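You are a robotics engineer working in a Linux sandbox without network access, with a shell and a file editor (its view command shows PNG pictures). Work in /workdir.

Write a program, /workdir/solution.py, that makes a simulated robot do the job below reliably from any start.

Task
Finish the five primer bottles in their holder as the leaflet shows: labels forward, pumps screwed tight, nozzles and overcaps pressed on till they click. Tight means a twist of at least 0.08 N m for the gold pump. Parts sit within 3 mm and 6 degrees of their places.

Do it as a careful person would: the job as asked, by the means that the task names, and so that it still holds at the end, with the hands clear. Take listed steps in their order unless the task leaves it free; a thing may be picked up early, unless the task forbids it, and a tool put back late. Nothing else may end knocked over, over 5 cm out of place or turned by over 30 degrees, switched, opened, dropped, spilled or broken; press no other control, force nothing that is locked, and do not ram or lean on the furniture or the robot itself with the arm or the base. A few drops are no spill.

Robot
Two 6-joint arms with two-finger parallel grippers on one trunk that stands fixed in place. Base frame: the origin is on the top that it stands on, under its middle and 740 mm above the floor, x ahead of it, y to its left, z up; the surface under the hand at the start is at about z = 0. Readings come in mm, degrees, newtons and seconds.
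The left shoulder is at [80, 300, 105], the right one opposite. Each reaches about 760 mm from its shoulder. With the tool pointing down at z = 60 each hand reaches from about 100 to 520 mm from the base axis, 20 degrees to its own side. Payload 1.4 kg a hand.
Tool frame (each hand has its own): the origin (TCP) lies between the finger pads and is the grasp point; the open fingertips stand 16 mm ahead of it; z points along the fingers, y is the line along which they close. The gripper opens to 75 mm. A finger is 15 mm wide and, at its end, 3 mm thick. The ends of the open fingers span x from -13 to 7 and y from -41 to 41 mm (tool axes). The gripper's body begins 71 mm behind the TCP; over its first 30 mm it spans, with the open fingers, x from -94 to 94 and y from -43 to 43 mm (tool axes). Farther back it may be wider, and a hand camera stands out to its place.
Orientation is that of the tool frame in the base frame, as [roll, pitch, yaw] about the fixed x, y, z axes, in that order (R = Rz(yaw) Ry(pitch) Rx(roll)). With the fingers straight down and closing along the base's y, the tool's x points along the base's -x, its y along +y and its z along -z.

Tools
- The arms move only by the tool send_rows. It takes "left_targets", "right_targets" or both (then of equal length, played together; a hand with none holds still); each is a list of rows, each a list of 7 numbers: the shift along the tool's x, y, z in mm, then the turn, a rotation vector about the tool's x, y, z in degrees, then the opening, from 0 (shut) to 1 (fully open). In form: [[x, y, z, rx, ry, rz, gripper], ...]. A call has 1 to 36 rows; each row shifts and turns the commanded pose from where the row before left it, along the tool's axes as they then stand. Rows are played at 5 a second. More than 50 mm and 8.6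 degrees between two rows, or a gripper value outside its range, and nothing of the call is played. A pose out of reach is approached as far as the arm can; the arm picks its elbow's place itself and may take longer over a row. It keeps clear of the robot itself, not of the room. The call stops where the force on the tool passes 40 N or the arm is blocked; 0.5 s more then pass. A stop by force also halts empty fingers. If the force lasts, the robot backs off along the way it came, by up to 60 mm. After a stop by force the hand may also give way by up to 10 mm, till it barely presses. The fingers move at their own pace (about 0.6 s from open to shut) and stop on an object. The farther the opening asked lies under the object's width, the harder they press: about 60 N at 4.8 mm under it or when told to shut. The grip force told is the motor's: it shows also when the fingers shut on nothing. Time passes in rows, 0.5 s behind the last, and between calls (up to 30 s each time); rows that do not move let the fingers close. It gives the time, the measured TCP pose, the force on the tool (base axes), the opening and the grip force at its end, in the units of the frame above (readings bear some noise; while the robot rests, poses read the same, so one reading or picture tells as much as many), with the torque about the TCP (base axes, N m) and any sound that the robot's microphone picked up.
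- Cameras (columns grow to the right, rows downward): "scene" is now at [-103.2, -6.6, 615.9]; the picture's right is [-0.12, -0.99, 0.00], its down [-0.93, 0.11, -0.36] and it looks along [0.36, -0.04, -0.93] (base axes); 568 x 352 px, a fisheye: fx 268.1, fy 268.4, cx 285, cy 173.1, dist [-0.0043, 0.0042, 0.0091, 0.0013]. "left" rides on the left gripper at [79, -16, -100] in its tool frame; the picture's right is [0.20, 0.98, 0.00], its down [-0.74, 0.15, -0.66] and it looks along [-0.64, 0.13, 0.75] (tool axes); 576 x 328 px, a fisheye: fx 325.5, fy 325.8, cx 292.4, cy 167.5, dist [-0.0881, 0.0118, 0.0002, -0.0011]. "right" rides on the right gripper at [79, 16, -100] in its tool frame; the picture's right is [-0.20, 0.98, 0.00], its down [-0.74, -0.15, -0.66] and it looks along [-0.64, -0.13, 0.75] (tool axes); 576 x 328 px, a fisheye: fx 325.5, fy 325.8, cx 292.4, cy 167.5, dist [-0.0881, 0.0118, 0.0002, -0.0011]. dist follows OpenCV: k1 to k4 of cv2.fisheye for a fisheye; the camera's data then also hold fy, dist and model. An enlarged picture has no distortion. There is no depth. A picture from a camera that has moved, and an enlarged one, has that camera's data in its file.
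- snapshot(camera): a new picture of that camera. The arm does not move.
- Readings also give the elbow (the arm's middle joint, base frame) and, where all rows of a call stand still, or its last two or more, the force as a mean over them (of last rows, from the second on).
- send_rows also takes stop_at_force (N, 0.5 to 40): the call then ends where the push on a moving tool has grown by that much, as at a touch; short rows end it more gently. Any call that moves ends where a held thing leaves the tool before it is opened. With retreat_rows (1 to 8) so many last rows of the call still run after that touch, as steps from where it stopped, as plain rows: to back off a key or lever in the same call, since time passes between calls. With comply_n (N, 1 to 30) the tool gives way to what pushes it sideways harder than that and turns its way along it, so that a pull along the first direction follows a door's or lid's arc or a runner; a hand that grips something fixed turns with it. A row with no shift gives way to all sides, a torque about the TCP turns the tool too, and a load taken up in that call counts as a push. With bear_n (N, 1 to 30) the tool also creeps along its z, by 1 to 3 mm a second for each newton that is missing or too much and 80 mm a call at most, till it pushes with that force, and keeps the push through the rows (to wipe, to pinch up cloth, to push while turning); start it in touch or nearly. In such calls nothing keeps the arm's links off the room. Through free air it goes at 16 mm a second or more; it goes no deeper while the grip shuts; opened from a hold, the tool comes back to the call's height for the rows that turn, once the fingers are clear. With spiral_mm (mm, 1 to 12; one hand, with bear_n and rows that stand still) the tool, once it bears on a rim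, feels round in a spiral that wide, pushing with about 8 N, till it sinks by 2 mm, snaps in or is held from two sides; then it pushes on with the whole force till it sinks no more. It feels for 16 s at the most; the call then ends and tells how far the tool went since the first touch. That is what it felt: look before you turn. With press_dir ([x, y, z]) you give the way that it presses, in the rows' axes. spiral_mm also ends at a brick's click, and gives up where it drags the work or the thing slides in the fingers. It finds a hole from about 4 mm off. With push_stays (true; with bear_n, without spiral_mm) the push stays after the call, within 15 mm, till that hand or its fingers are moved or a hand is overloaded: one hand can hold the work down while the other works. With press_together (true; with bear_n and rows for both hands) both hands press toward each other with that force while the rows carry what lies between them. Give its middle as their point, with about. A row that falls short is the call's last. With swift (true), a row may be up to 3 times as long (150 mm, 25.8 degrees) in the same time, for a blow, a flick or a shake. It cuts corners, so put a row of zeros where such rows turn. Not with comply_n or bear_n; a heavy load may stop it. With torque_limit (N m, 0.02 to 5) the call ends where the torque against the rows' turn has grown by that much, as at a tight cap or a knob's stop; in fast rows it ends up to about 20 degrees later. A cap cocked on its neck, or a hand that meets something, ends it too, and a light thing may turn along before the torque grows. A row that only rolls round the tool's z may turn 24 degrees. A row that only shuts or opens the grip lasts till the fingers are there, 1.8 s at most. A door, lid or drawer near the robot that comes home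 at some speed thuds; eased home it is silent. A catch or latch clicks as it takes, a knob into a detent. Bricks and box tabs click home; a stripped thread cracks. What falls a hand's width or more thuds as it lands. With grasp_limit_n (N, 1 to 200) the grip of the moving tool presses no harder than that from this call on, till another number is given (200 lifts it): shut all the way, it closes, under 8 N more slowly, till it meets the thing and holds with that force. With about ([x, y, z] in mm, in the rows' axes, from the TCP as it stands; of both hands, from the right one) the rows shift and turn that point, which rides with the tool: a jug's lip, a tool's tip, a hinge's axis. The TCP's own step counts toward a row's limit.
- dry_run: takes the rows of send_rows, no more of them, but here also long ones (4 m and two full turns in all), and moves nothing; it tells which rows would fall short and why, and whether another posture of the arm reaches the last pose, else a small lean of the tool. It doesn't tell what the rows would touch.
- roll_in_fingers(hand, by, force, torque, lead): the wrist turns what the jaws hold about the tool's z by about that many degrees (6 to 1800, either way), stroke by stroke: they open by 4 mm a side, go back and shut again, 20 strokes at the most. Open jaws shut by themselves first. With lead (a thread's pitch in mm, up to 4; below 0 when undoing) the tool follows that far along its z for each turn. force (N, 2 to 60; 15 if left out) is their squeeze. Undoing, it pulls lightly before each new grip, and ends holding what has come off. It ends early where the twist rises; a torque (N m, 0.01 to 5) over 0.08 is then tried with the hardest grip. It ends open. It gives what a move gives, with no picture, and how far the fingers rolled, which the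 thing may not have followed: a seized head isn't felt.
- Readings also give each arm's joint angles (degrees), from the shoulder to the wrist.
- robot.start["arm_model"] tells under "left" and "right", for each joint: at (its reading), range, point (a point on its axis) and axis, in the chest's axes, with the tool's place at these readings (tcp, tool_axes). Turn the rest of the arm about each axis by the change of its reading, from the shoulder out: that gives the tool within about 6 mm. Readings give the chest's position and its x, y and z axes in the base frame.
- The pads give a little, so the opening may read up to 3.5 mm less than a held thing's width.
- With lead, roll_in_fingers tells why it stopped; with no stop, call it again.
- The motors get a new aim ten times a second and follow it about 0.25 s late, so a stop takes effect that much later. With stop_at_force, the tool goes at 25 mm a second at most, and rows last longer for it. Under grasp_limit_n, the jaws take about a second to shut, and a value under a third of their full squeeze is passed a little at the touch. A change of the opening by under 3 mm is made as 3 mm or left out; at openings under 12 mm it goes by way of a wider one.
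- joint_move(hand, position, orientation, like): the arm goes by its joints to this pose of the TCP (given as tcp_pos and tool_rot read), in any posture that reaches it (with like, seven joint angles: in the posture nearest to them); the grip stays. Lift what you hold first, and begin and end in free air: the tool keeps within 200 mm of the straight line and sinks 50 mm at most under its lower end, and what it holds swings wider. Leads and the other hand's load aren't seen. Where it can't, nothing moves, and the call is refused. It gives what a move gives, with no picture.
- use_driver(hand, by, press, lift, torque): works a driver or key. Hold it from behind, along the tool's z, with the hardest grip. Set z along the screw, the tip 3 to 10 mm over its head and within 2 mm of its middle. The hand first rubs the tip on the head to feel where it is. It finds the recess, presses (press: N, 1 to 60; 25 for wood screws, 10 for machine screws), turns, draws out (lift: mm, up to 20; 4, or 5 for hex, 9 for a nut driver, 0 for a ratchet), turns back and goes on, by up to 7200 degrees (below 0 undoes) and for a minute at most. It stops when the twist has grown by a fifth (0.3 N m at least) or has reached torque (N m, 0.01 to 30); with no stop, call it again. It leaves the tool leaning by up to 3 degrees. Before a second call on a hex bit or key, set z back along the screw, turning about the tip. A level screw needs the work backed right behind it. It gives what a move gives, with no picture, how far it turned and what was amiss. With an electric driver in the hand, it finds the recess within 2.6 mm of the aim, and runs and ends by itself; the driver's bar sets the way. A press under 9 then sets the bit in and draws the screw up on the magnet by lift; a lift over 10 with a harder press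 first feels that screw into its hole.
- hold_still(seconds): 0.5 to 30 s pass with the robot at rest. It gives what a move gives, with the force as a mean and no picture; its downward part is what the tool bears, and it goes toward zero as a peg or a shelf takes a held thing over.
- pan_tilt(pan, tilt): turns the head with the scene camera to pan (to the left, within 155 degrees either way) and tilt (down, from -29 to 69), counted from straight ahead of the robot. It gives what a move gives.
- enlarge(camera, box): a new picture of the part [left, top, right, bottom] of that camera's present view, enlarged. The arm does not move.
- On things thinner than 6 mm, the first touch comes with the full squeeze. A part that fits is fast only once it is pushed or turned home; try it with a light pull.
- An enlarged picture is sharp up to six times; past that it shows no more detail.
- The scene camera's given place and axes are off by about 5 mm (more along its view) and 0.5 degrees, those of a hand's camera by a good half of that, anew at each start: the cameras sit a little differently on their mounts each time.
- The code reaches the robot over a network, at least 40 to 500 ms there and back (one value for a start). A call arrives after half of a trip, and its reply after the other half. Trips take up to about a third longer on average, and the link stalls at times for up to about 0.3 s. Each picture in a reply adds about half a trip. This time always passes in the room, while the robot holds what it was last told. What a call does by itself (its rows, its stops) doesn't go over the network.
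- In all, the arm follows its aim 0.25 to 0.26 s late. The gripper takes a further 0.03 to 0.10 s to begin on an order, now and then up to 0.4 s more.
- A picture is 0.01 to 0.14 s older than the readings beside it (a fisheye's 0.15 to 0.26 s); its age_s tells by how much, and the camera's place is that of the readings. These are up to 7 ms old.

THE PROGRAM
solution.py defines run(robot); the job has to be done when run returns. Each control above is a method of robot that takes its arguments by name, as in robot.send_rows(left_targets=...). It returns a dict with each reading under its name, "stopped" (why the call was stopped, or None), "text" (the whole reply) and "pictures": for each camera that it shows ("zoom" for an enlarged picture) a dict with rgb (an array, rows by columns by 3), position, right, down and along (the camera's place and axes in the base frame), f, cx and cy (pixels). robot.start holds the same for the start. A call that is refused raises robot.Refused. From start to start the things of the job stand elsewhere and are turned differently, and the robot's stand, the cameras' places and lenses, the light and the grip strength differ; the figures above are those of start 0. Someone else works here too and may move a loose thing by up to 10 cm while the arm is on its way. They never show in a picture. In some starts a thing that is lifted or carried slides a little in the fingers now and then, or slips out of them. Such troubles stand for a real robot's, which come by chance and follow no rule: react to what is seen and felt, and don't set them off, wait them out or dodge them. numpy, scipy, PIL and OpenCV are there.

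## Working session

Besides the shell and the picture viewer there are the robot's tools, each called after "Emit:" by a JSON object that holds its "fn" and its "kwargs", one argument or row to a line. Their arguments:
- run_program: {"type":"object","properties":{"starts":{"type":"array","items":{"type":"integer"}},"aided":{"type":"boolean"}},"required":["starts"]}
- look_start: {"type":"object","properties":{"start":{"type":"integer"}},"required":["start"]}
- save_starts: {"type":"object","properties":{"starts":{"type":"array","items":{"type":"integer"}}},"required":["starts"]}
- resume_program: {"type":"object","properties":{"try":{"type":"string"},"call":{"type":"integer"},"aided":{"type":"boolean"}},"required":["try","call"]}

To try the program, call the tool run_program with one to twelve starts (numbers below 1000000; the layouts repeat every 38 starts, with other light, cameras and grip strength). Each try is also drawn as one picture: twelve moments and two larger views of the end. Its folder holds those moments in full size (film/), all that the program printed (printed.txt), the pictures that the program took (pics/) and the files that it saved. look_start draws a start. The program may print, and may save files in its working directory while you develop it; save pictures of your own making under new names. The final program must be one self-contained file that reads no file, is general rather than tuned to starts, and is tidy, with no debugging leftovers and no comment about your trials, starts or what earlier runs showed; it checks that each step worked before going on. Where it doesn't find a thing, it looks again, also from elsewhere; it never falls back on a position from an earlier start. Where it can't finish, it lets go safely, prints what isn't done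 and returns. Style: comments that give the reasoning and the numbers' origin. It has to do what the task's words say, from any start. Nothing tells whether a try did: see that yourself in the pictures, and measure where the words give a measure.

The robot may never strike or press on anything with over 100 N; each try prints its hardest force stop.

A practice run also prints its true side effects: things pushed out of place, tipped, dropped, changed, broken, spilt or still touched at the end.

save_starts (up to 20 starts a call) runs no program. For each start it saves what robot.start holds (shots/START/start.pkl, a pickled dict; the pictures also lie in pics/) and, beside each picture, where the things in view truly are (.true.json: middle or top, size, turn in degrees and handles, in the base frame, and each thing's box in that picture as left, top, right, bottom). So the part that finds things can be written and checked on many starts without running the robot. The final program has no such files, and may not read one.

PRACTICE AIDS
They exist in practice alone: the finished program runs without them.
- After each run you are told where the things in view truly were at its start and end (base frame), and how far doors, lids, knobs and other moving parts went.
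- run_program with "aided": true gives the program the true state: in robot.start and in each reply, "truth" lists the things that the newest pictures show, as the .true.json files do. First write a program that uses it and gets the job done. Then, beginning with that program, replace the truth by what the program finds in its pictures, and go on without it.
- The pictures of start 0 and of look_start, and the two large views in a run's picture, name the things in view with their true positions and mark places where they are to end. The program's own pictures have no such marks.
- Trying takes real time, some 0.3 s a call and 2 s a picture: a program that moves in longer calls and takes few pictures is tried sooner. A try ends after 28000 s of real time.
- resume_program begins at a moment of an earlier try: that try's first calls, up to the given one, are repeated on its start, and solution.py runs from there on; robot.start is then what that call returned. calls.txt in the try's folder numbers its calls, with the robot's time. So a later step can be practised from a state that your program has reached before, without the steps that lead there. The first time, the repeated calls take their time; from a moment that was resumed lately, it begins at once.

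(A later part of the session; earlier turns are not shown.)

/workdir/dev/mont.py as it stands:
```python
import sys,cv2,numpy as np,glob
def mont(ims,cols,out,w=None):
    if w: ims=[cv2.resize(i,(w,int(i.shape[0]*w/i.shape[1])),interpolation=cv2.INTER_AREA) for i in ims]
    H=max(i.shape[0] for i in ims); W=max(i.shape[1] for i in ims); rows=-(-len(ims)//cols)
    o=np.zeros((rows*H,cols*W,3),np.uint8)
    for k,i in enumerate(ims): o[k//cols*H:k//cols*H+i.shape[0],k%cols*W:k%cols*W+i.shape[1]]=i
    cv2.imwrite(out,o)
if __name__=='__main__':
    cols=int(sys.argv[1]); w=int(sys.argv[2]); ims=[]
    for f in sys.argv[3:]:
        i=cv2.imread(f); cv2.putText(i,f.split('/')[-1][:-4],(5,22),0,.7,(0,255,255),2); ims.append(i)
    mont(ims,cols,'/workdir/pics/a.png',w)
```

```bash
cd /workdir; ls runs | tail -20; head -c 6000 runs/045_start17/log.txt
```

```text
037_start3
037_start4
037_start5
038_start4
039_start10
039_start12
039_start8
039_start9
040_start8
041_start8
042_start8
043_start8
044_start13
044_start14
044_start15
044_start16
045_start17
045_start18
045_start19
045_start9
checkpoint 94
stock [216 300s 380r] ['orange(187,473,38|0)0.85', 'purple(389,420,38|0)0.98', 'yellow(372,345,38|0)0.96', 'nozzle(435,278,7|0)0.99', 'nozzle(373,272,7|0)0.88', 'nozzle(403,262,7|0)1.00', 'nozzle(345,257,7|0)0.93', 'nozzle(176,256,7|0)1.00', 'overcap(442,230,15|0)1.00', 'pump(208,149,12|90)0.97', 'overcap(376,136,15|0)0.92', 'overcap(30,96,15|0)0.85', 'pump(209,93,12|90)0.95', 'pump(392,-0,12|90)0.97', 'overcap(195,-48,15|0)0.87', 'pump(483,-61,12|90)0.97', 'pump(482,-114,12|90)0.93', 'overcap(410,-133,15|0)0.94']
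== [218 309s 389r] yellow(372,345,38|0) l slant8 bank0 w34 s11.7 -> 1 [0, 0, 0, 0, 0]
  [219] measure yellow score 0.24 seen 0.69 moved [ -7.3 -11.6   0.   -0.   -0.    2.9]
  [219] measure yellow score 0.26 seen 0.61 moved [-20.3 -23.4  -0.2   0.2   0.1   1.3]
!! [219 309s 394r] the yellow is not where it should be | stopped=None 2.20 times; it has an f, cx and cy of its own
  File "core.py", line 2548, in step if still_suits(move):    ~~~~~~~~~~~^^^^^^
  File "core.py", line 1990, in still_suits inspect(arm, part) ~~~~~~~^^^^^^^^^^^
  File "core.py", line 1889, in inspect remeasure(view, part, others, 4.0 if found else 36.0) ~~~~~~~~~^^^^^^^^^^^^^^^^^^^^^^^^^^^^^^^^^^^^^^^^^^^^
  File "core.py", line 1876, in remeasure part.pose = measure(view, part, others, reach, (reach, reach, *rest, 8), twists)             ~~~~~~~^^^^^^^^^^^^^^^^^^^^^^^^^^^^^^^^^^^^^^^^^^^^^^^^^^^^^^^^^^^^^
  File "runner.py", line 43, in measure CASES.append(dict(what='measure',n=view.n,thing=freeze([thing])[0],others=freeze([o for o in others if norm(o.middle-thing.middle)<o.radius+260]),a=a,k=k)); return m0(view,thing,others,*a,**k)                                                                                                                                                          
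checkpoint 224
stock [336 511s 653r] ['nozzle(326,588,8|90)0.78', 'orange(187,473,38|0)0.85', 'purple(389,419,38|0)0.95', 'nozzle(162,398,8|90)0.78', 'yellow(372,345,38|0)0.99', 'nozzle(435,279,7|0)0.99', 'nozzle(373,272,7|0)0.90', 'nozzle(176,256,7|0)1.00', 'overcap(442,230,15|0)1.00', 'pump(208,149,12|90)0.95', 'overcap(376,137,15|0)0.91', 'overcap(30,97,15|0)0.85', 'pump(210,94,12|90)0.96', 'pump(392,0,12|90)0.96', 'overcap(195,-48,15|0)0.87', 'pump(483,-60,12|90)0.97', 'pump(482,-114,12|90)0.93', 'overcap(410,-133,15|0)0.95']
== [338 516s 659r] yellow(372,345,38|0) l slant23 bank0 w34 s11.5 -> 1 [0, 0, 0, 0, 0]
  [339] measure yellow score 0.11 seen 0.71 moved [ 0.7 -0.   0.   0.   0.   1.3]
  [339] measure yellow score 0.27 seen 0.42 moved [-43.7  -3.3  -0.   -0.    0.    3.7]
!! [339 516s 666r] the yellow is not where it should be | stopped=None 1.98 times; it has an f, cx and cy of its own
  File "core.py", line 2548, in step if still_suits(move):    ~~~~~~~~~~~^^^^^^
  File "core.py", line 1990, in still_suits inspect(arm, part) ~~~~~~~^^^^^^^^^^^
  File "core.py", line 1889, in inspect remeasure(view, part, others, 4.0 if found else 36.0) ~~~~~~~~~^^^^^^^^^^^^^^^^^^^^^^^^^^^^^^^^^^^^^^^^^^^^
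  File "core.py", line 1876, in remeasure part.pose = measure(view, part, others, reach, (reach, reach, *rest, 8), twists)             ~~~~~~~^^^^^^^^^^^^^^^^^^^^^^^^^^^^^^^^^^^^^^^^^^^^^^^^^^^^^^^^^^^^^
  File "runner.py", line 43, in measure CASES.append(dict(what='measure',n=view.n,thing=freeze([thing])[0],others=freeze([o for o in others if norm(o.middle-thing.middle)<o.radius+260]),a=a,k=k)); return m0(view,thing,others,*a,**k)                                                                                                                                                          
checkpoint 344
stock [449 712s 901r] ['nozzle(327,587,8|90)0.80', 'orange(187,473,38|0)0.86', 'purple(389,420,38|0)0.95', 'nozzle(161,397,8|90)0.79', 'yellow(372,345,38|0)0.96', 'nozzle(435,279,7|0)0.99', 'nozzle(373,272,7|0)0.89', 'nozzle(176,257,7|0)1.00', 'overcap(442,230,15|0)1.00', 'pump(208,149,12|90)0.96', 'overcap(376,136,15|0)0.82', 'overcap(30,97,15|0)0.85', 'pump(210,93,12|90)0.96', 'pump(392,0,12|90)0.96', 'overcap(195,-48,15|0)0.84', 'pump(483,-60,12|90)0.96', 'pump(482,-114,13|90)0.96', 'overcap(410,-133,15|0)0.91']
== [451 724s 910r] yellow(372,345,38|0) l slant38 bank0 w34 s11.2 -> 1 [0, 0, 0, 0, 0]
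  [452] measure yellow score 0.28 seen 0.70 moved [-6.  -9.4 -0.1  0.2  0.1 -2.9]
  [452] measure yellow score 0.19 seen 0.74 moved [-0.7 -1.8  0.1  0.   0.1 -5.5]
!! [452 724s 920r] the yellow is not where it should be | stopped=None 1.82 times; it has an f, cx and cy of its own
  File "core.py", line 2548, in step if still_suits(move):    ~~~~~~~~~~~^^^^^^
  File "core.py", line 1990, in still_suits inspect(arm, part) ~~~~~~~^^^^^^^^^^^
  File "core.py", line 1889, in inspect remeasure(view, part, others, 4.0 if found else 36.0) ~~~~~~~~~^^^^^^^^^^^^^^^^^^^^^^^^^^^^^^^^^^^^^^^^^^^^
  File "core.py", line 1876, in remeasure part.pose = measure(view, part, others, reach, (reach, reach, *rest, 8), twists)             ~~~~~~~^^^^^^^^^^^^^^^^^^^^^^^^^^^^^^^^^^^^^^^^^^^^^^^^^^^^^^^^^^^^^
  File "runner.py", line 43, in measure CASES.append(dict(what='measure',n=view.n,thing=freeze([thing])[0],others=freeze([o for o in others if norm(o.middle-thing.middle)<o.radius+260]),a=a,k=k)); return m0(view,thing,others,*a,**k)                                                                                                                                                          
checkpoint 457
stock [570 976s 1237r] ['orange(186,473,38|0)0.85', 'purple(389,420,38|0)0.96', 'nozzle(161,398,8|90)0.78', 'nozzle(123,390,8|90)0.81', 'yellow(372,345,38|0)0.98', 'nozzle(435,279,7|0)0.99', 'nozzle(373,272,7|0)0.89', 'nozzle(176,256,7|0)1.00', 'overcap(442,231,15|0)1.00', 'pump(208,149,12|90)0.95', 'overcap(376,136,15|0)0.82', 'overcap(30,96,15|0)0.84', 'pump(210,93,12|90)0.96', 'pump(392,0,12|90)0.95', 'overcap(195,-48,15|0)0.85', 'pump(483,-60,12|90)0.96', 'pump(482,-114,13|90)0.91', 'overcap(410,-133,15|0)0.88']
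== [572 981s 1243r] yellow(372,34
```

```bash
cd /workdir/dev; wc -l src/*; cat src/p6_calibration.py
```

```text
    20 src/p0_head.py
   218 src/p1_geometry.py
   315 src/p2_vision.py
   131 src/p3_kinematics.py
   197 src/p4_robot.py
   254 src/p5_motion.py
   169 src/p6_calibration.py
   344 src/p7_survey.py
   200 src/p8_grasps.py
   419 src/p9_handling.py
   343 src/pa_job.py
  2610 total


# ======================================================================================
# Calibration: where the links and cameras truly are, from views of the bolted holder and rack
# ======================================================================================

def flat_pose(x, y, yaw):
    return shift(x, y) @ turn("z", yaw)


def locate(view, thing, others, reach, twists=(0.0,)):
    """Slide a thing, at its height, by up to reach mm to where it matches the view best."""
    best_score, best_pose = -1.0, thing.pose
    for twist in twists:
        turned = thing.at(moved(thing.pose, (0, 0, 0, 0, 0, twist), thing.middle))
        score, pixels = best_shift(view, turned, others, reach * view.scale(thing.middle))
        if score > best_score:
            middle = view.on_level(view.project(thing.middle) + pixels, thing.middle[2])
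            best_score, best_pose = score, shift(*middle - thing.middle) @ turned.pose
    return best_pose


class Sighting:
    """One view of a mark; it tells how the mark would seem to lie there if given values were true."""

    def __init__(self, rig, arm, view, columns):
        self.arm, self.columns, self.believed = arm, columns, view.pose
        if arm is None:
            self.given = view.pose @ inv(rig.head_error)
        else:
            self.read_q, self.play = arm.read_q, arm.play
            self.torques = gravity_torques(arm.side, self.read_q)
        self.pose = self.pivot = self.whiten = None

    def seeming_pose(self, values):
        if self.arm is None:
            camera = self.given @ step(values[:6])
        else:
            q = self.read_q + values[OFFSET] + values[FLEX] * self.torques - values[PLAY] * self.play
            tool = moved(forward(self.arm.side, q), values[FOOT], arm_base(self.arm.side))
            camera = tool @ self.arm.given_mount @ step(values[MOUNT])
        return self.believed @ inv(camera) @ flat_pose(*values[-3:])

    def miss(self, values):
        """The twist from the measured to the seeming pose, and its slopes by the values."""
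        values = values[self.columns]
        twists = np.array([motion_between(self.pose, self.seeming_pose(values + nudge), self.pivot)
                           for nudge in 0.01 * np.eye(len(values) + 1, len(values), -1)])
        return twists[0], (twists[1:] - twists[0]).T / 0.01


class FingerSighting(Sighting):
    """A view of the hand's own open fingers, which tells how its camera sits."""

    def __init__(self, arm, view, columns):
        self.arm, self.columns, self.believed = arm, columns[MOUNT], view.pose

    def seeming_pose(self, values):
        return self.believed @ inv(self.arm.given_mount @ step(values))


class Calibration:
    """One least-squares fit of both arms' errors, the head camera's mount and the marks' places."""

    def __init__(self, rig, marks):
        self.rig, self.marks, self.sightings = rig, marks, []
        groups = [(arm, ERROR_MEAN, ERROR_SPREAD) for arm in rig.arms] + [(None, np.zeros(6), (3, 3, 5, 0.35, 0.35, 0.35))]
        groups += [(mark, twist_of(mark.pose)[[0, 1, 5]], (12, 12, 2)) for mark in marks]
        owners, means, spreads = zip(*groups)
        ends = np.cumsum([len(mean) for mean in means])
        self.columns = {owner: np.arange(end - len(mean), end) for owner, mean, end in zip(owners, means, ends)}
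        self.mean, self.spread = np.concatenate(means), np.concatenate(spreads)
        self.values, self.covariance = self.mean.copy(), np.diag(self.spread ** 2)

    def sight(self, arm, view):
        """Measure each mark that the view shows, and refit. Tells whether any was found."""
        found = False
        for mark in self.marks:
            if view.shows(view.project(apply(mark.pose, mark.pieces[0].corners))).sum() < 3:
                continue
            seen = Sighting(self.rig, arm, view, np.r_[self.columns[arm], self.columns[mark]])
            expected = mark.at(seen.seeming_pose(self.values[seen.columns]))
            seen.pose, seen.pivot = expected.pose, expected.middle
            slopes = seen.miss(self.values)[1]
            doubt = np.sqrt(np.diag(slopes @ self.covariance[np.ix_(seen.columns, seen.columns)] @ slopes.T))
            twists = np.arange(-int(doubt[5]), int(doubt[5]) + 1) * 2.2
            others = [thing for thing in self.rig.things if thing is not mark]
            start = locate(view, expected, others, 3 + 3 * doubt[:3].max(), twists)
            fit = Fit([view], expected, others, 3 * doubt + (3, 3, 3, 1, 1, 1), reach=5 + doubt.max(), start=start)
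            if fit.score > 0.6 and fit.seen > 0.35:
                # Besides the fit's own doubt, a camera is about 0.25 mm and 0.06 degrees off the model.
                lever = np.eye(6)
                lever[:3, 3:] = np.radians(np.cross(np.eye(3), fit.pivot - view.eye)).T
                noise = fit.covariance + lever @ np.diag([0.25 ** 2] * 3 + [0.06 ** 2] * 3) @ lever.T
                seen.pose, seen.whiten = fit.pose, inv(np.linalg.cholesky(noise))
                self.sightings.append(seen)
                self.solve()
                found = True
        return found

    def sight_fingers(self, arm):
        fingers = Thing("fingers", arm.pose, finger_pieces(arm.width))
        tips = apply(arm.pose, (0, 0, 8))
        view = self.rig.look(arm, around(tips, 62))
        view.robot_parts = []
        pixels = best_shift(view, fingers, [], 7 * view.scale(tips))[1]
        start = shift(*view.pose[:3, :2] @ pixels / view.scale(tips)) @ fingers.pose
        fit = Fit([view], fingers, [], (4, 4, 4, 1, 1, 1), reach=8, pivot=tips, start=start)
        if fit.score > 0.75:
            seen = FingerSighting(arm, view, self.columns[arm])
            noise = fit.covariance + np.diag([0.15 ** 2] * 3 + [0.3 ** 2] * 3)
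            seen.pose, seen.pivot, seen.whiten = fit.pose, tips, inv(np.linalg.cholesky(noise))
            self.sightings.append(seen)
            self.solve()
        return fit.score > 0.75

    def solve(self):
        for careful in (False, True):
            normal = np.diag(self.spread ** -2.0)
            pull = normal @ (self.mean - self.values)
            for seen in self.sightings:
                miss, slopes = (seen.whiten @ each for each in seen.miss(self.values))
                weight = 1 / (1 + miss @ miss / 60) if careful else 1.0  # a false match must not count
                normal[np.ix_(seen.columns, seen.columns)] += weight * slopes.T @ slopes
                pull[seen.columns] -= weight * slopes.T @ miss
            self.covariance = inv(normal)
            self.values = self.values + self.covariance @ pull
        for arm in self.rig.arms:
            arm.set_errors(self.values[self.columns[arm]])
        self.rig.head_error = step(self.values[self.columns[None]])
        for mark in self.marks:
            mark.pose = flat_pose(*self.values[self.columns[mark]])

    def postures(self, arm):
        """Many postures, well above everything, in which the arm's camera faces one of the marks."""
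        dice, count = np.random.default_rng(1), 3000
        targets = np.array([mark.middle for mark in self.marks])[dice.integers(len(self.marks), size=count)]
        q = dice.uniform((-60, -30, 50, 10, 50, -100), (110, 60, 140, 82, 130, 100), (count * 20, 6))
        cameras = arm.forward(q) @ arm.mount
        to_target = np.repeat(targets, 20, axis=0) - cameras[:, :3, 3]
        local = np.einsum("nij,ni->nj", cameras[:, :3, :3], unit(to_target))
        # The fingers fill the lower part of the picture, so the mark belongs above its middle.
        good = (abs(local[:, 0]) < 0.25) & (abs(local[:, 1] + 0.13) < 0.13) & (local[:, 2] > 0)
        good &= (norm(to_target, axis=1) < 460) & (unit(to_target)[:, 2] < -0.55)
        q, distances = q[good], norm(to_target[good], axis=1)
        clear = (clearance(arm, q, FULL_OPENING) > 40) & (lowest(arm, q) > OVER_PARTS + 10)
        return q[clear], distances[clear]

    def run(self, arm, views=9):
        """Look at the marks from postures as unlike as can be; at first from afar, as errors are large."""
        q, distances = self.postures(arm)
        unlikeness, used, finger_views = distances - 2 * abs(q[:, 4:] - (90, 0)).sum(1), [], 0
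        for _ in range(views + 5):
            if len(used) == views:
                return
            best = unlikeness.argmax()
            unlikeness[norm(q - q[best], axis=1) < 20] = -np.inf
            try:
                travel(arm, q[best], least=36)
            except Trouble:
                continue
            if self.sight(arm, self.rig.look(arm, np.vstack([mark.corners() for mark in self.marks]))):
                used.append(q[best])
                if len(used) > 2 and finger_views < 3:
                    finger_views += self.sight_fingers(arm)
                apart = norm((q[:, None] - used) * (1, 1.3, 1.3, 1, 1.2, 0.5), axis=2).min(1) - 0.12 * distances
                unlikeness = np.where(np.isinf(unlikeness), unlikeness, apart)
        if len(used) < 5:
            raise Trouble(f"the {arm.name} camera did not find the holder")
```

```bash
cd /workdir; ls runs/045_start17 | head -40; ls runs/045_start17/dbg | head -80; ls runs/045_start17/pics | head -100; head -c 3000 runs/045_start17/printed.txt; cat dev/runner.py
```

```text
calls.txt
cases.pkl
ck1055.pkl
ck1166.pkl
ck1286.pkl
ck1404.pkl
ck1518.pkl
ck224.pkl
ck344.pkl
ck457.pkl
ck578.pkl
ck695.pkl
ck817.pkl
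ck935.pkl
ck94.pkl
dbg
extra.pkl
film
film.png
log.pkl
log.txt
pics
printed.txt
solution.py
start.pkl
0219_0.jpg
0219_1.jpg
0339_2.jpg
0339_3.jpg
0452_4.jpg
0452_5.jpg
0573_6.jpg
0573_7.jpg
0690_8.jpg
0690_9.jpg
0812_0.jpg
0812_1.jpg
0930_2.jpg
0930_3.jpg
1050_4.jpg
1050_5.jpg
1161_6.jpg
1161_7.jpg
1281_8.jpg
1281_9.jpg
1399_0.jpg
1399_1.jpg
1513_2.jpg
1513_3.jpg
1637_4.jpg
1637_5.jpg
000_left.json
000_left.png
000_right.json
000_right.png
000_scene.json
000_scene.png
003_scene.json
003_scene.png
004_zoom.json
004_zoom.png
006_scene.json
006_scene.png
007_zoom.json
007_zoom.png
009_scene.json
009_scene.png
010_zoom.json
010_zoom.png
012_scene.json
012_scene.png
013_zoom.json
013_zoom.png
017_zoom.json
017_zoom.png
021_zoom.json
021_zoom.png
025_zoom.json
025_zoom.png
026_zoom.json
026_zoom.png
029_zoom.json
029_zoom.png
033_zoom.json
033_zoom.png
034_zoom.json
034_zoom.png
037_zoom.json
037_zoom.png
038_zoom.json
038_zoom.png
042_zoom.json
042_zoom.png
045_zoom.json
045_zoom.png
048_zoom.json
048_zoom.png
051_zoom.json
051_zoom.png
055_zoom.json
055_zoom.png
059_zoom.json
059_zoom.png
063_zoom.json
063_zoom.png
067_zoom.json
067_zoom.png
074_zoom.json
074_zoom.png
077_zoom.json
077_zoom.png
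081_zoom.json
081_zoom.png
082_zoom.json
082_zoom.png
086_zoom.json
086_zoom.png
087_zoom.json
087_zoom.png
090_zoom.json
090_zoom.png
091_zoom.json
091_zoom.png
095_zoom.json
095_zoom.png
098_zoom.json
098_zoom.png
1001_scene.json
1001_scene.png
1002_zoom.json
1002_zoom.png
1003_zoom.json
1003_zoom.png
1005_scene.json
1005_scene.png
1006_zoom.json
1006_zoom.png
1007_zoom.json
1007_zoom.png
1010_zoom.json
1010_zoom.png
1013_zoom.json
1013_zoom.png
1016_zoom.json
1016_zoom.png
1019_zoom.json
1019_zoom.png
1022_zoom.json
1022_zoom.png
1025_zoom.json
1025_zoom.png
Looking again, as the yellow is not where it should be.
Looking again, as the yellow is not where it should be.
Looking again, as the yellow is not where it should be.
Looking again, as the yellow is not where it should be.
Looking again, as the orange is not where it should be.
Looking again, as the orange is not where it should be.
Looking again, as the orange is not where it should be.
Looking again, as the orange is not where it should be.
Looking again, as the orange is not where it should be.
Looking again, as the purple is not where it should be.
Looking again, as the pink is not where it should be.
Looking again, as the pink is not where it should be.
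Looking again, as the purple is not where it should be.
Not done: the green bottle is not in the holder; the yellow bottle is not in the holder; the orange bottle is not in the holder; the pink bottle is not in the holder; the purple bottle is not in the holder.
"""Development wrapper: logs, overlays and checkpoints around the real program."""
from exp_cal import *
import core
def f(p): return f'{p.kind}({p.middle[0]:.0f},{p.middle[1]:.0f},{p.middle[2]:.0f}|{np.degrees(np.arccos(np.clip(p.axis[2],-1,1))):.0f})'
def how(m):
    T=m.part.pose@inv(m.hold); return f'{m.arm.name[0]} slant{np.degrees(np.arccos(-T[2,2])):.0f} bank{np.degrees(np.arcsin(abs(T[2,1]))):.0f} w{m.grip.width:.0f} s{m.score:.1f}'
class JobTracer(Tracer):
    lags=[]
    def __call__(s,what,*a):
        if what!='lag' and s.lags: log('  lags',*s.lags); s.lags.clear()
        n=s.robot.n+s.base; g=s.g; t=f"[{n} {g.readings['clock']:.0f}s {time.time()-s.t0:.0f}r]"
        if what=='move':
            m=a[1]; log('==',t,f(m.part),how(m),'->',a[2] if a[2] is not None else f(m.part.at(m.goal)),a[0].counts)
        elif what=='step': checkpoint(a[0],g,f'ck{n}.pkl'); log('checkpoint',n)
        elif what=='stock': log('stock',t,[f(p)+f'{getattr(p,"quality",0):.2f}' for p in a[0].loose()])
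        elif what=='trouble': log('!!',t,a[1],'|',brief(s.robot.last)[:300]); log(''.join(traceback.format_tb(a[1].__traceback__)[1:]).replace('/workdir/dev/','').replace('\n   ','')[:900])
        elif what=='lag': s.lags.append(round(a[0]))
        elif what=='push': log(f'  [{n}] push aim {a[0]:.0f} left {a[1]:.1f} force {a[2]:.1f}','SNAP'*a[3])
        else: Tracer.__call__(s,what,*a)
class Listening(Logged):
    def __getattr__(s,name):
        fn=Logged.__getattr__(s,name)
        def call(**k):
            r=fn(**k); b=brief(r) if name!='dry_run' else ''
            if (r['stopped'] and 'torque' not in r['stopped']) or ('heard' in b and 'snap' not in b): log(f'  [{s.n}] ~~',name,b[:300])
            return r
        return call
def go(robot,ck=None,prep=None):
    robot=Listening(robot); robot.views=[]; keep_cases()
    try:
        if ck:
            job=pickle.load(open(ck,'rb')); g=job.rig; g.robot=robot; g.readings=robot.start
        else: job=Job(robot); g=job.rig
        record_views(g,robot); tr=JobTracer(g,robot); tr.t0=time.time(); tr.base=int(ck.split('ck')[-1][:-4]) if ck else 0
        if prep: prep(job)
        (job.work(),job.wind_up()) if ck else job.run()
    finally: robot.save(views=robot.views); pickle.dump(CASES,open('cases.pkl','wb'))
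CASES=[]
def freeze(things): return [(t.kind,t.pose.copy(),None if t.kind in SHAPES else t.pieces) for t in things]
def keep_cases():
    m0,h0=core.measure,core.measure_hold
    def measure(view,thing,others,*a,**k):
        CASES.append(dict(what='measure',n=view.n,thing=freeze([thing])[0],others=freeze([o for o in others if norm(o.middle-thing.middle)<o.radius+260]),a=a,k=k)); return m0(view,thing,others,*a,**k)
    def measure_hold(arm,view,*a,**k):
        p=arm.held; CASES.append(dict(what='hold',n=view.n,thing=freeze([p])[0],others=freeze([o for o in arm.rig.besides(p) if norm(o.middle-p.middle)<o.radius+400]),tool=arm.pose,grip=GRIPS[p.kind].index(arm.grip) if arm.grip in GRIPS[p.kind] else 0)); return h0(arm,view,*a,**k)
    core.measure,core.measure_hold=measure,measure_hold
def load_cases(run,pick=lambda c:True):
    d=f'/workdir/runs/{run}'; cs=[c for c in pickle.load(open(d+'/cases.pkl','rb')) if pick(c)]
    for c in cs:
        v=load_view(d,c['n']); yield dict(c,view=v,thing=Thing(*c['thing']),others=[Thing(*o) for o in c['others']],run=run)
_L={}
def load_view(d,n):
    if d not in _L: _L.clear(); _L[d]=({e['n']:e for e in load_run(d) if 'refused' not in e},{r['n']:r for r in pickle.load(open(d+'/extra.pkl','rb'))['views']})
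    lg,vs=_L[d]; r=vs[n]; parts=[]
    for side,q,foot,w,cam in r['bodies']:
        parts+=[Thing('robot',foot@forward(side,q),hand_pieces(w)+CAMERA_PIECES[side]*cam)]+[Thing('robot',foot@f,p) for f,p in zip(link_poses(side,q),LINK_PIECES)]
    v=View(rgb(lg[n]['pics']['zoom']),r['pose'],r['wood'],parts); v.__dict__.update({k:x for k,x in r.items() if k not in('pose','wood')}); return v
```

```bash
cd /workdir/dev; python mont.py 3 500 ../runs/045_start17/dbg/0219_0.jpg ../runs/045_start17/dbg/0219_1.jpg ../runs/045_start17/pics/003_scene.png ../runs/045_start17/pics/017_zoom.png ../runs/045_start17/pics/021_zoom.png ../runs/045_start17/pics/025_zoom.png; head -100 ../runs/045_start17/calls.txt | cut -c1-120 | awk 'NR<30'; cat exp_cal.py
```

```text
1 2.8 s send_rows
2 4.2 s pan_tilt
3 4.3 s snapshot
4 4.4 s enlarge
5 5.9 s pan_tilt
6 6.0 s snapshot
7 6.1 s enlarge
8 7.6 s pan_tilt
9 7.7 s snapshot
10 7.8 s enlarge
11 9.3 s pan_tilt
12 9.4 s snapshot
13 9.5 s enlarge
14 10.6 s joint_move
15 10.6 s dry_run
16 13.6 s send_rows
17 13.7 s enlarge
18 14.0 s dry_run
19 18.8 s send_rows
20 18.8 s enlarge
21 19.1 s dry_run
22 26.3 s send_rows
23 26.3 s enlarge
24 26.6 s enlarge
25 26.7 s dry_run
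26 29.3 s send_rows
27 29.4 s enlarge
28 29.6 s dry_run
29 32.6 s send_rows
"""Common start of experiments: calibrate, and take the parts from the stored truth."""
from core import *
from harness import *
import os,warnings; warnings.simplefilter('ignore')
np.set_printoptions(precision=1,suppress=True,linewidth=200)
LOG=None
def log(*a):
    global LOG
    if LOG is None: LOG=open('log.txt','w')
    print(*a,file=LOG,flush=True)
def truth_parts(st):
    parts=[]
    for t in truth_of(st):
        k=t['name'].split(); k=k[0] if k[-1]=='bottle' else k[-1]; c=np.array(t['centre'],float)
        if k=='pump': parts.append(Thing(k,shift(*c)@turn('z',t['yaw']+90)@turn('y',90)@shift(z=-43)))
        else: parts.append(Thing(k,shift(c[0],c[1],0)@turn('z',t['yaw']+90)))
    return parts
def setup(robot):
    st=int(os.getcwd().split('start')[-1]); g=Rig(robot); record_views(g,robot)
    g.play({a:a.aims_along([PARKED],1) for a in g.arms})
    sq=np.array([(1,1,0),(1,-1,0),(-1,1,0),(-1,-1,0)])
    g.turn_head(0,58); v=g.look(None,np.array([300,50,0])+sq*(100,480,0))
    H=find_holder([v]); H.pose=Fit([v],H,[],[10,10,.01,.01,.01,3],reach=8).pose
    K=Thing('rack',H.pose@shift(60,-240))
    g.things=[H,K,*[Thing('robot',np.eye(4),p) for p in TRUNK]]+[Thing('other',H.pose,p) for p in FITTINGS]
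    cal=Calibration(g,[H,K]); robot.tag='cal'
    for pan in (30,0,-30):
        g.turn_head(pan,58); cal.sight(None,g.look(None,np.vstack([H.corners(),K.corners()])))
    g.things.append(find_leaflet([v],H))
    for a in g.arms:
        cal.run(a,9); travel(a,PARKED)
    g.cal,g.H,g.K=cal,H,K
    robot.tag='survey'; survey(g,H,KINDS,8); g.parts=[t for t in g.things if t.kind in KINDS]
    log('sightings',[(type(s).__name__[0],s.arm and s.arm.name[0]) for s in cal.sightings])
    log('rack',twist_of(inv(H.pose)@K.pose),'holder',twist_of(H.pose))
    for a in g.arms: log(a.name,a.errors[OFFSET],a.errors[MOUNT],a.errors[FOOT])
    log('checkpoint at call',robot.n)
    checkpoint(g,g,'rig.pkl')
    return g
from dbg import overlay
class Tracer:
    def __init__(s,g,robot): s.g,s.robot,s.ims=g,robot,[]; HOOK[:]=[s]
    def __call__(s,what,*a):
        n=s.robot.n
        if what in('measure','hold'):
            view,thing,fit,others=a; d=motion_between(thing.pose,fit.pose,fit.pivot)
            if what=='hold': arm=[x for x in s.g.arms if x.held is thing][0]; d=np.kron(np.eye(2),arm.pose[:3,:3].T)@d
            log(f'  [{n}] {what} {thing.kind} score {fit.score:.2f} seen {fit.seen:.2f} moved',d)
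            s.show(view,[thing.at(fit.pose)],others,f'{n} {what} {fit.score:.2f}')
        elif what=='gripped': log(f'  [{n}] gripped width',a[0].width,'force',s.g.readings[a[0].name+'_finger_force'])
        elif what=='match': pass
        else: log(f'  [{n}]',what,*a)
    def show(s,view,things,others=(),text=''):
        os.makedirs('dbg',exist_ok=True); cv2.imwrite(f'dbg/{s.robot.n:04d}_{len(s.ims)%10}.jpg',overlay(view,things,others,text=text)); s.ims.append(1)
def resume(robot,path):
    g=pickle.load(open(path,'rb')); g.robot=robot; g.readings=robot.start; record_views(g,robot); return g
def brief(r):
    keep=[l for l in r['text'].split('\n') if not any(k in l for k in('_tcp_pos','tool_rot','joint angles','elbow','chest','head pan','joints allow','clock','_ft_force','wrist_torque','gripper_width','finger_force','mean force'))]
    return f"stopped={r['stopped']} "+' | '.join(keep)
def felt(a,r): return np.array(r[a.name+'_ft_force']),np.array(r[a.name+'_wrist_torque'])*100
def ck(g,robot,what=''):
    log('checkpoint',robot.n,what); checkpoint(g,g,f'ck{robot.n}.pkl')
def seat(g,a,p,b,label='seat'):
    v=look_at(a,b.point(65),70); bp=measure(v,b,g.besides(b),3,(2,2,1,.3,.3,1)); pp=measure(v,p,g.besides(p),4,(2,2,4,3,3,.1),pivot=p.point(GRIPS[p.kind][0].height))
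    if bp is not None and pp is not None: d=inv(bp)@pp; h=GRIPS[p.kind][0].height; log('  '+label,apply(d,(0,0,h))-(0,0,h),'tilt',d[:2,2]*57.3); return d
def put_pump(g,a,p,b):
    goal=b.pose@shift(z=16); poses,scores=rate_placings(a,p,a.hold,goal,[p,b]); k=scores.argmax(); spin=turn('z',10*k)
    travel(a,reachable(a,raised(poses[k],60+15)),15); glide(a,raised(poses[k],60+8))
    v=look_at(a,b.point(105),95); measure_hold(a,v,(1,.3,1.5,.7,3,1))
    bp=measure(v,b,g.besides(b),4,(2,2,1,.3,.3,1))
    if bp is not None: goal=shift(*apply(bp,(0,0,75))-b.point(75))@goal
    T=goal@spin@inv(a.hold); settle(a,raised(T,60+6),1.,point=a.hold[:3,3])
    r=glide(a,raised(T,25),stride=6,steady=True,stop_at_force=8); settle(a,raised(T,25),1.,point=apply(a.hold,(0,0,45)))
    r=glide(a,raised(T,-5),stride=4,steady=True,stop_at_force=8); log('  in',twist_of(inv(goal@spin)@p.pose),felt(a,r),brief(r))
    let_go(a,25); p.pose=b.pose@shift(z=16)
def yaw_run(g,p,b,z):
    best=None; yaws=np.arange(0,360,5)
    for a in g.arms:
        ok=rate(a,hand_pose(np.r_[b.pose[:2,3],z],yaws,0*yaws)@shift(z=-8),36,6,[p,b])>0
        for k in range(72):
            n=0
            while n<71 and ok[(k-n)%72]: n+=1
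            if best is None or n>best[0]: best=(n,a,yaws[k])
    return best[1],best[2],5*(best[0]-1)
```

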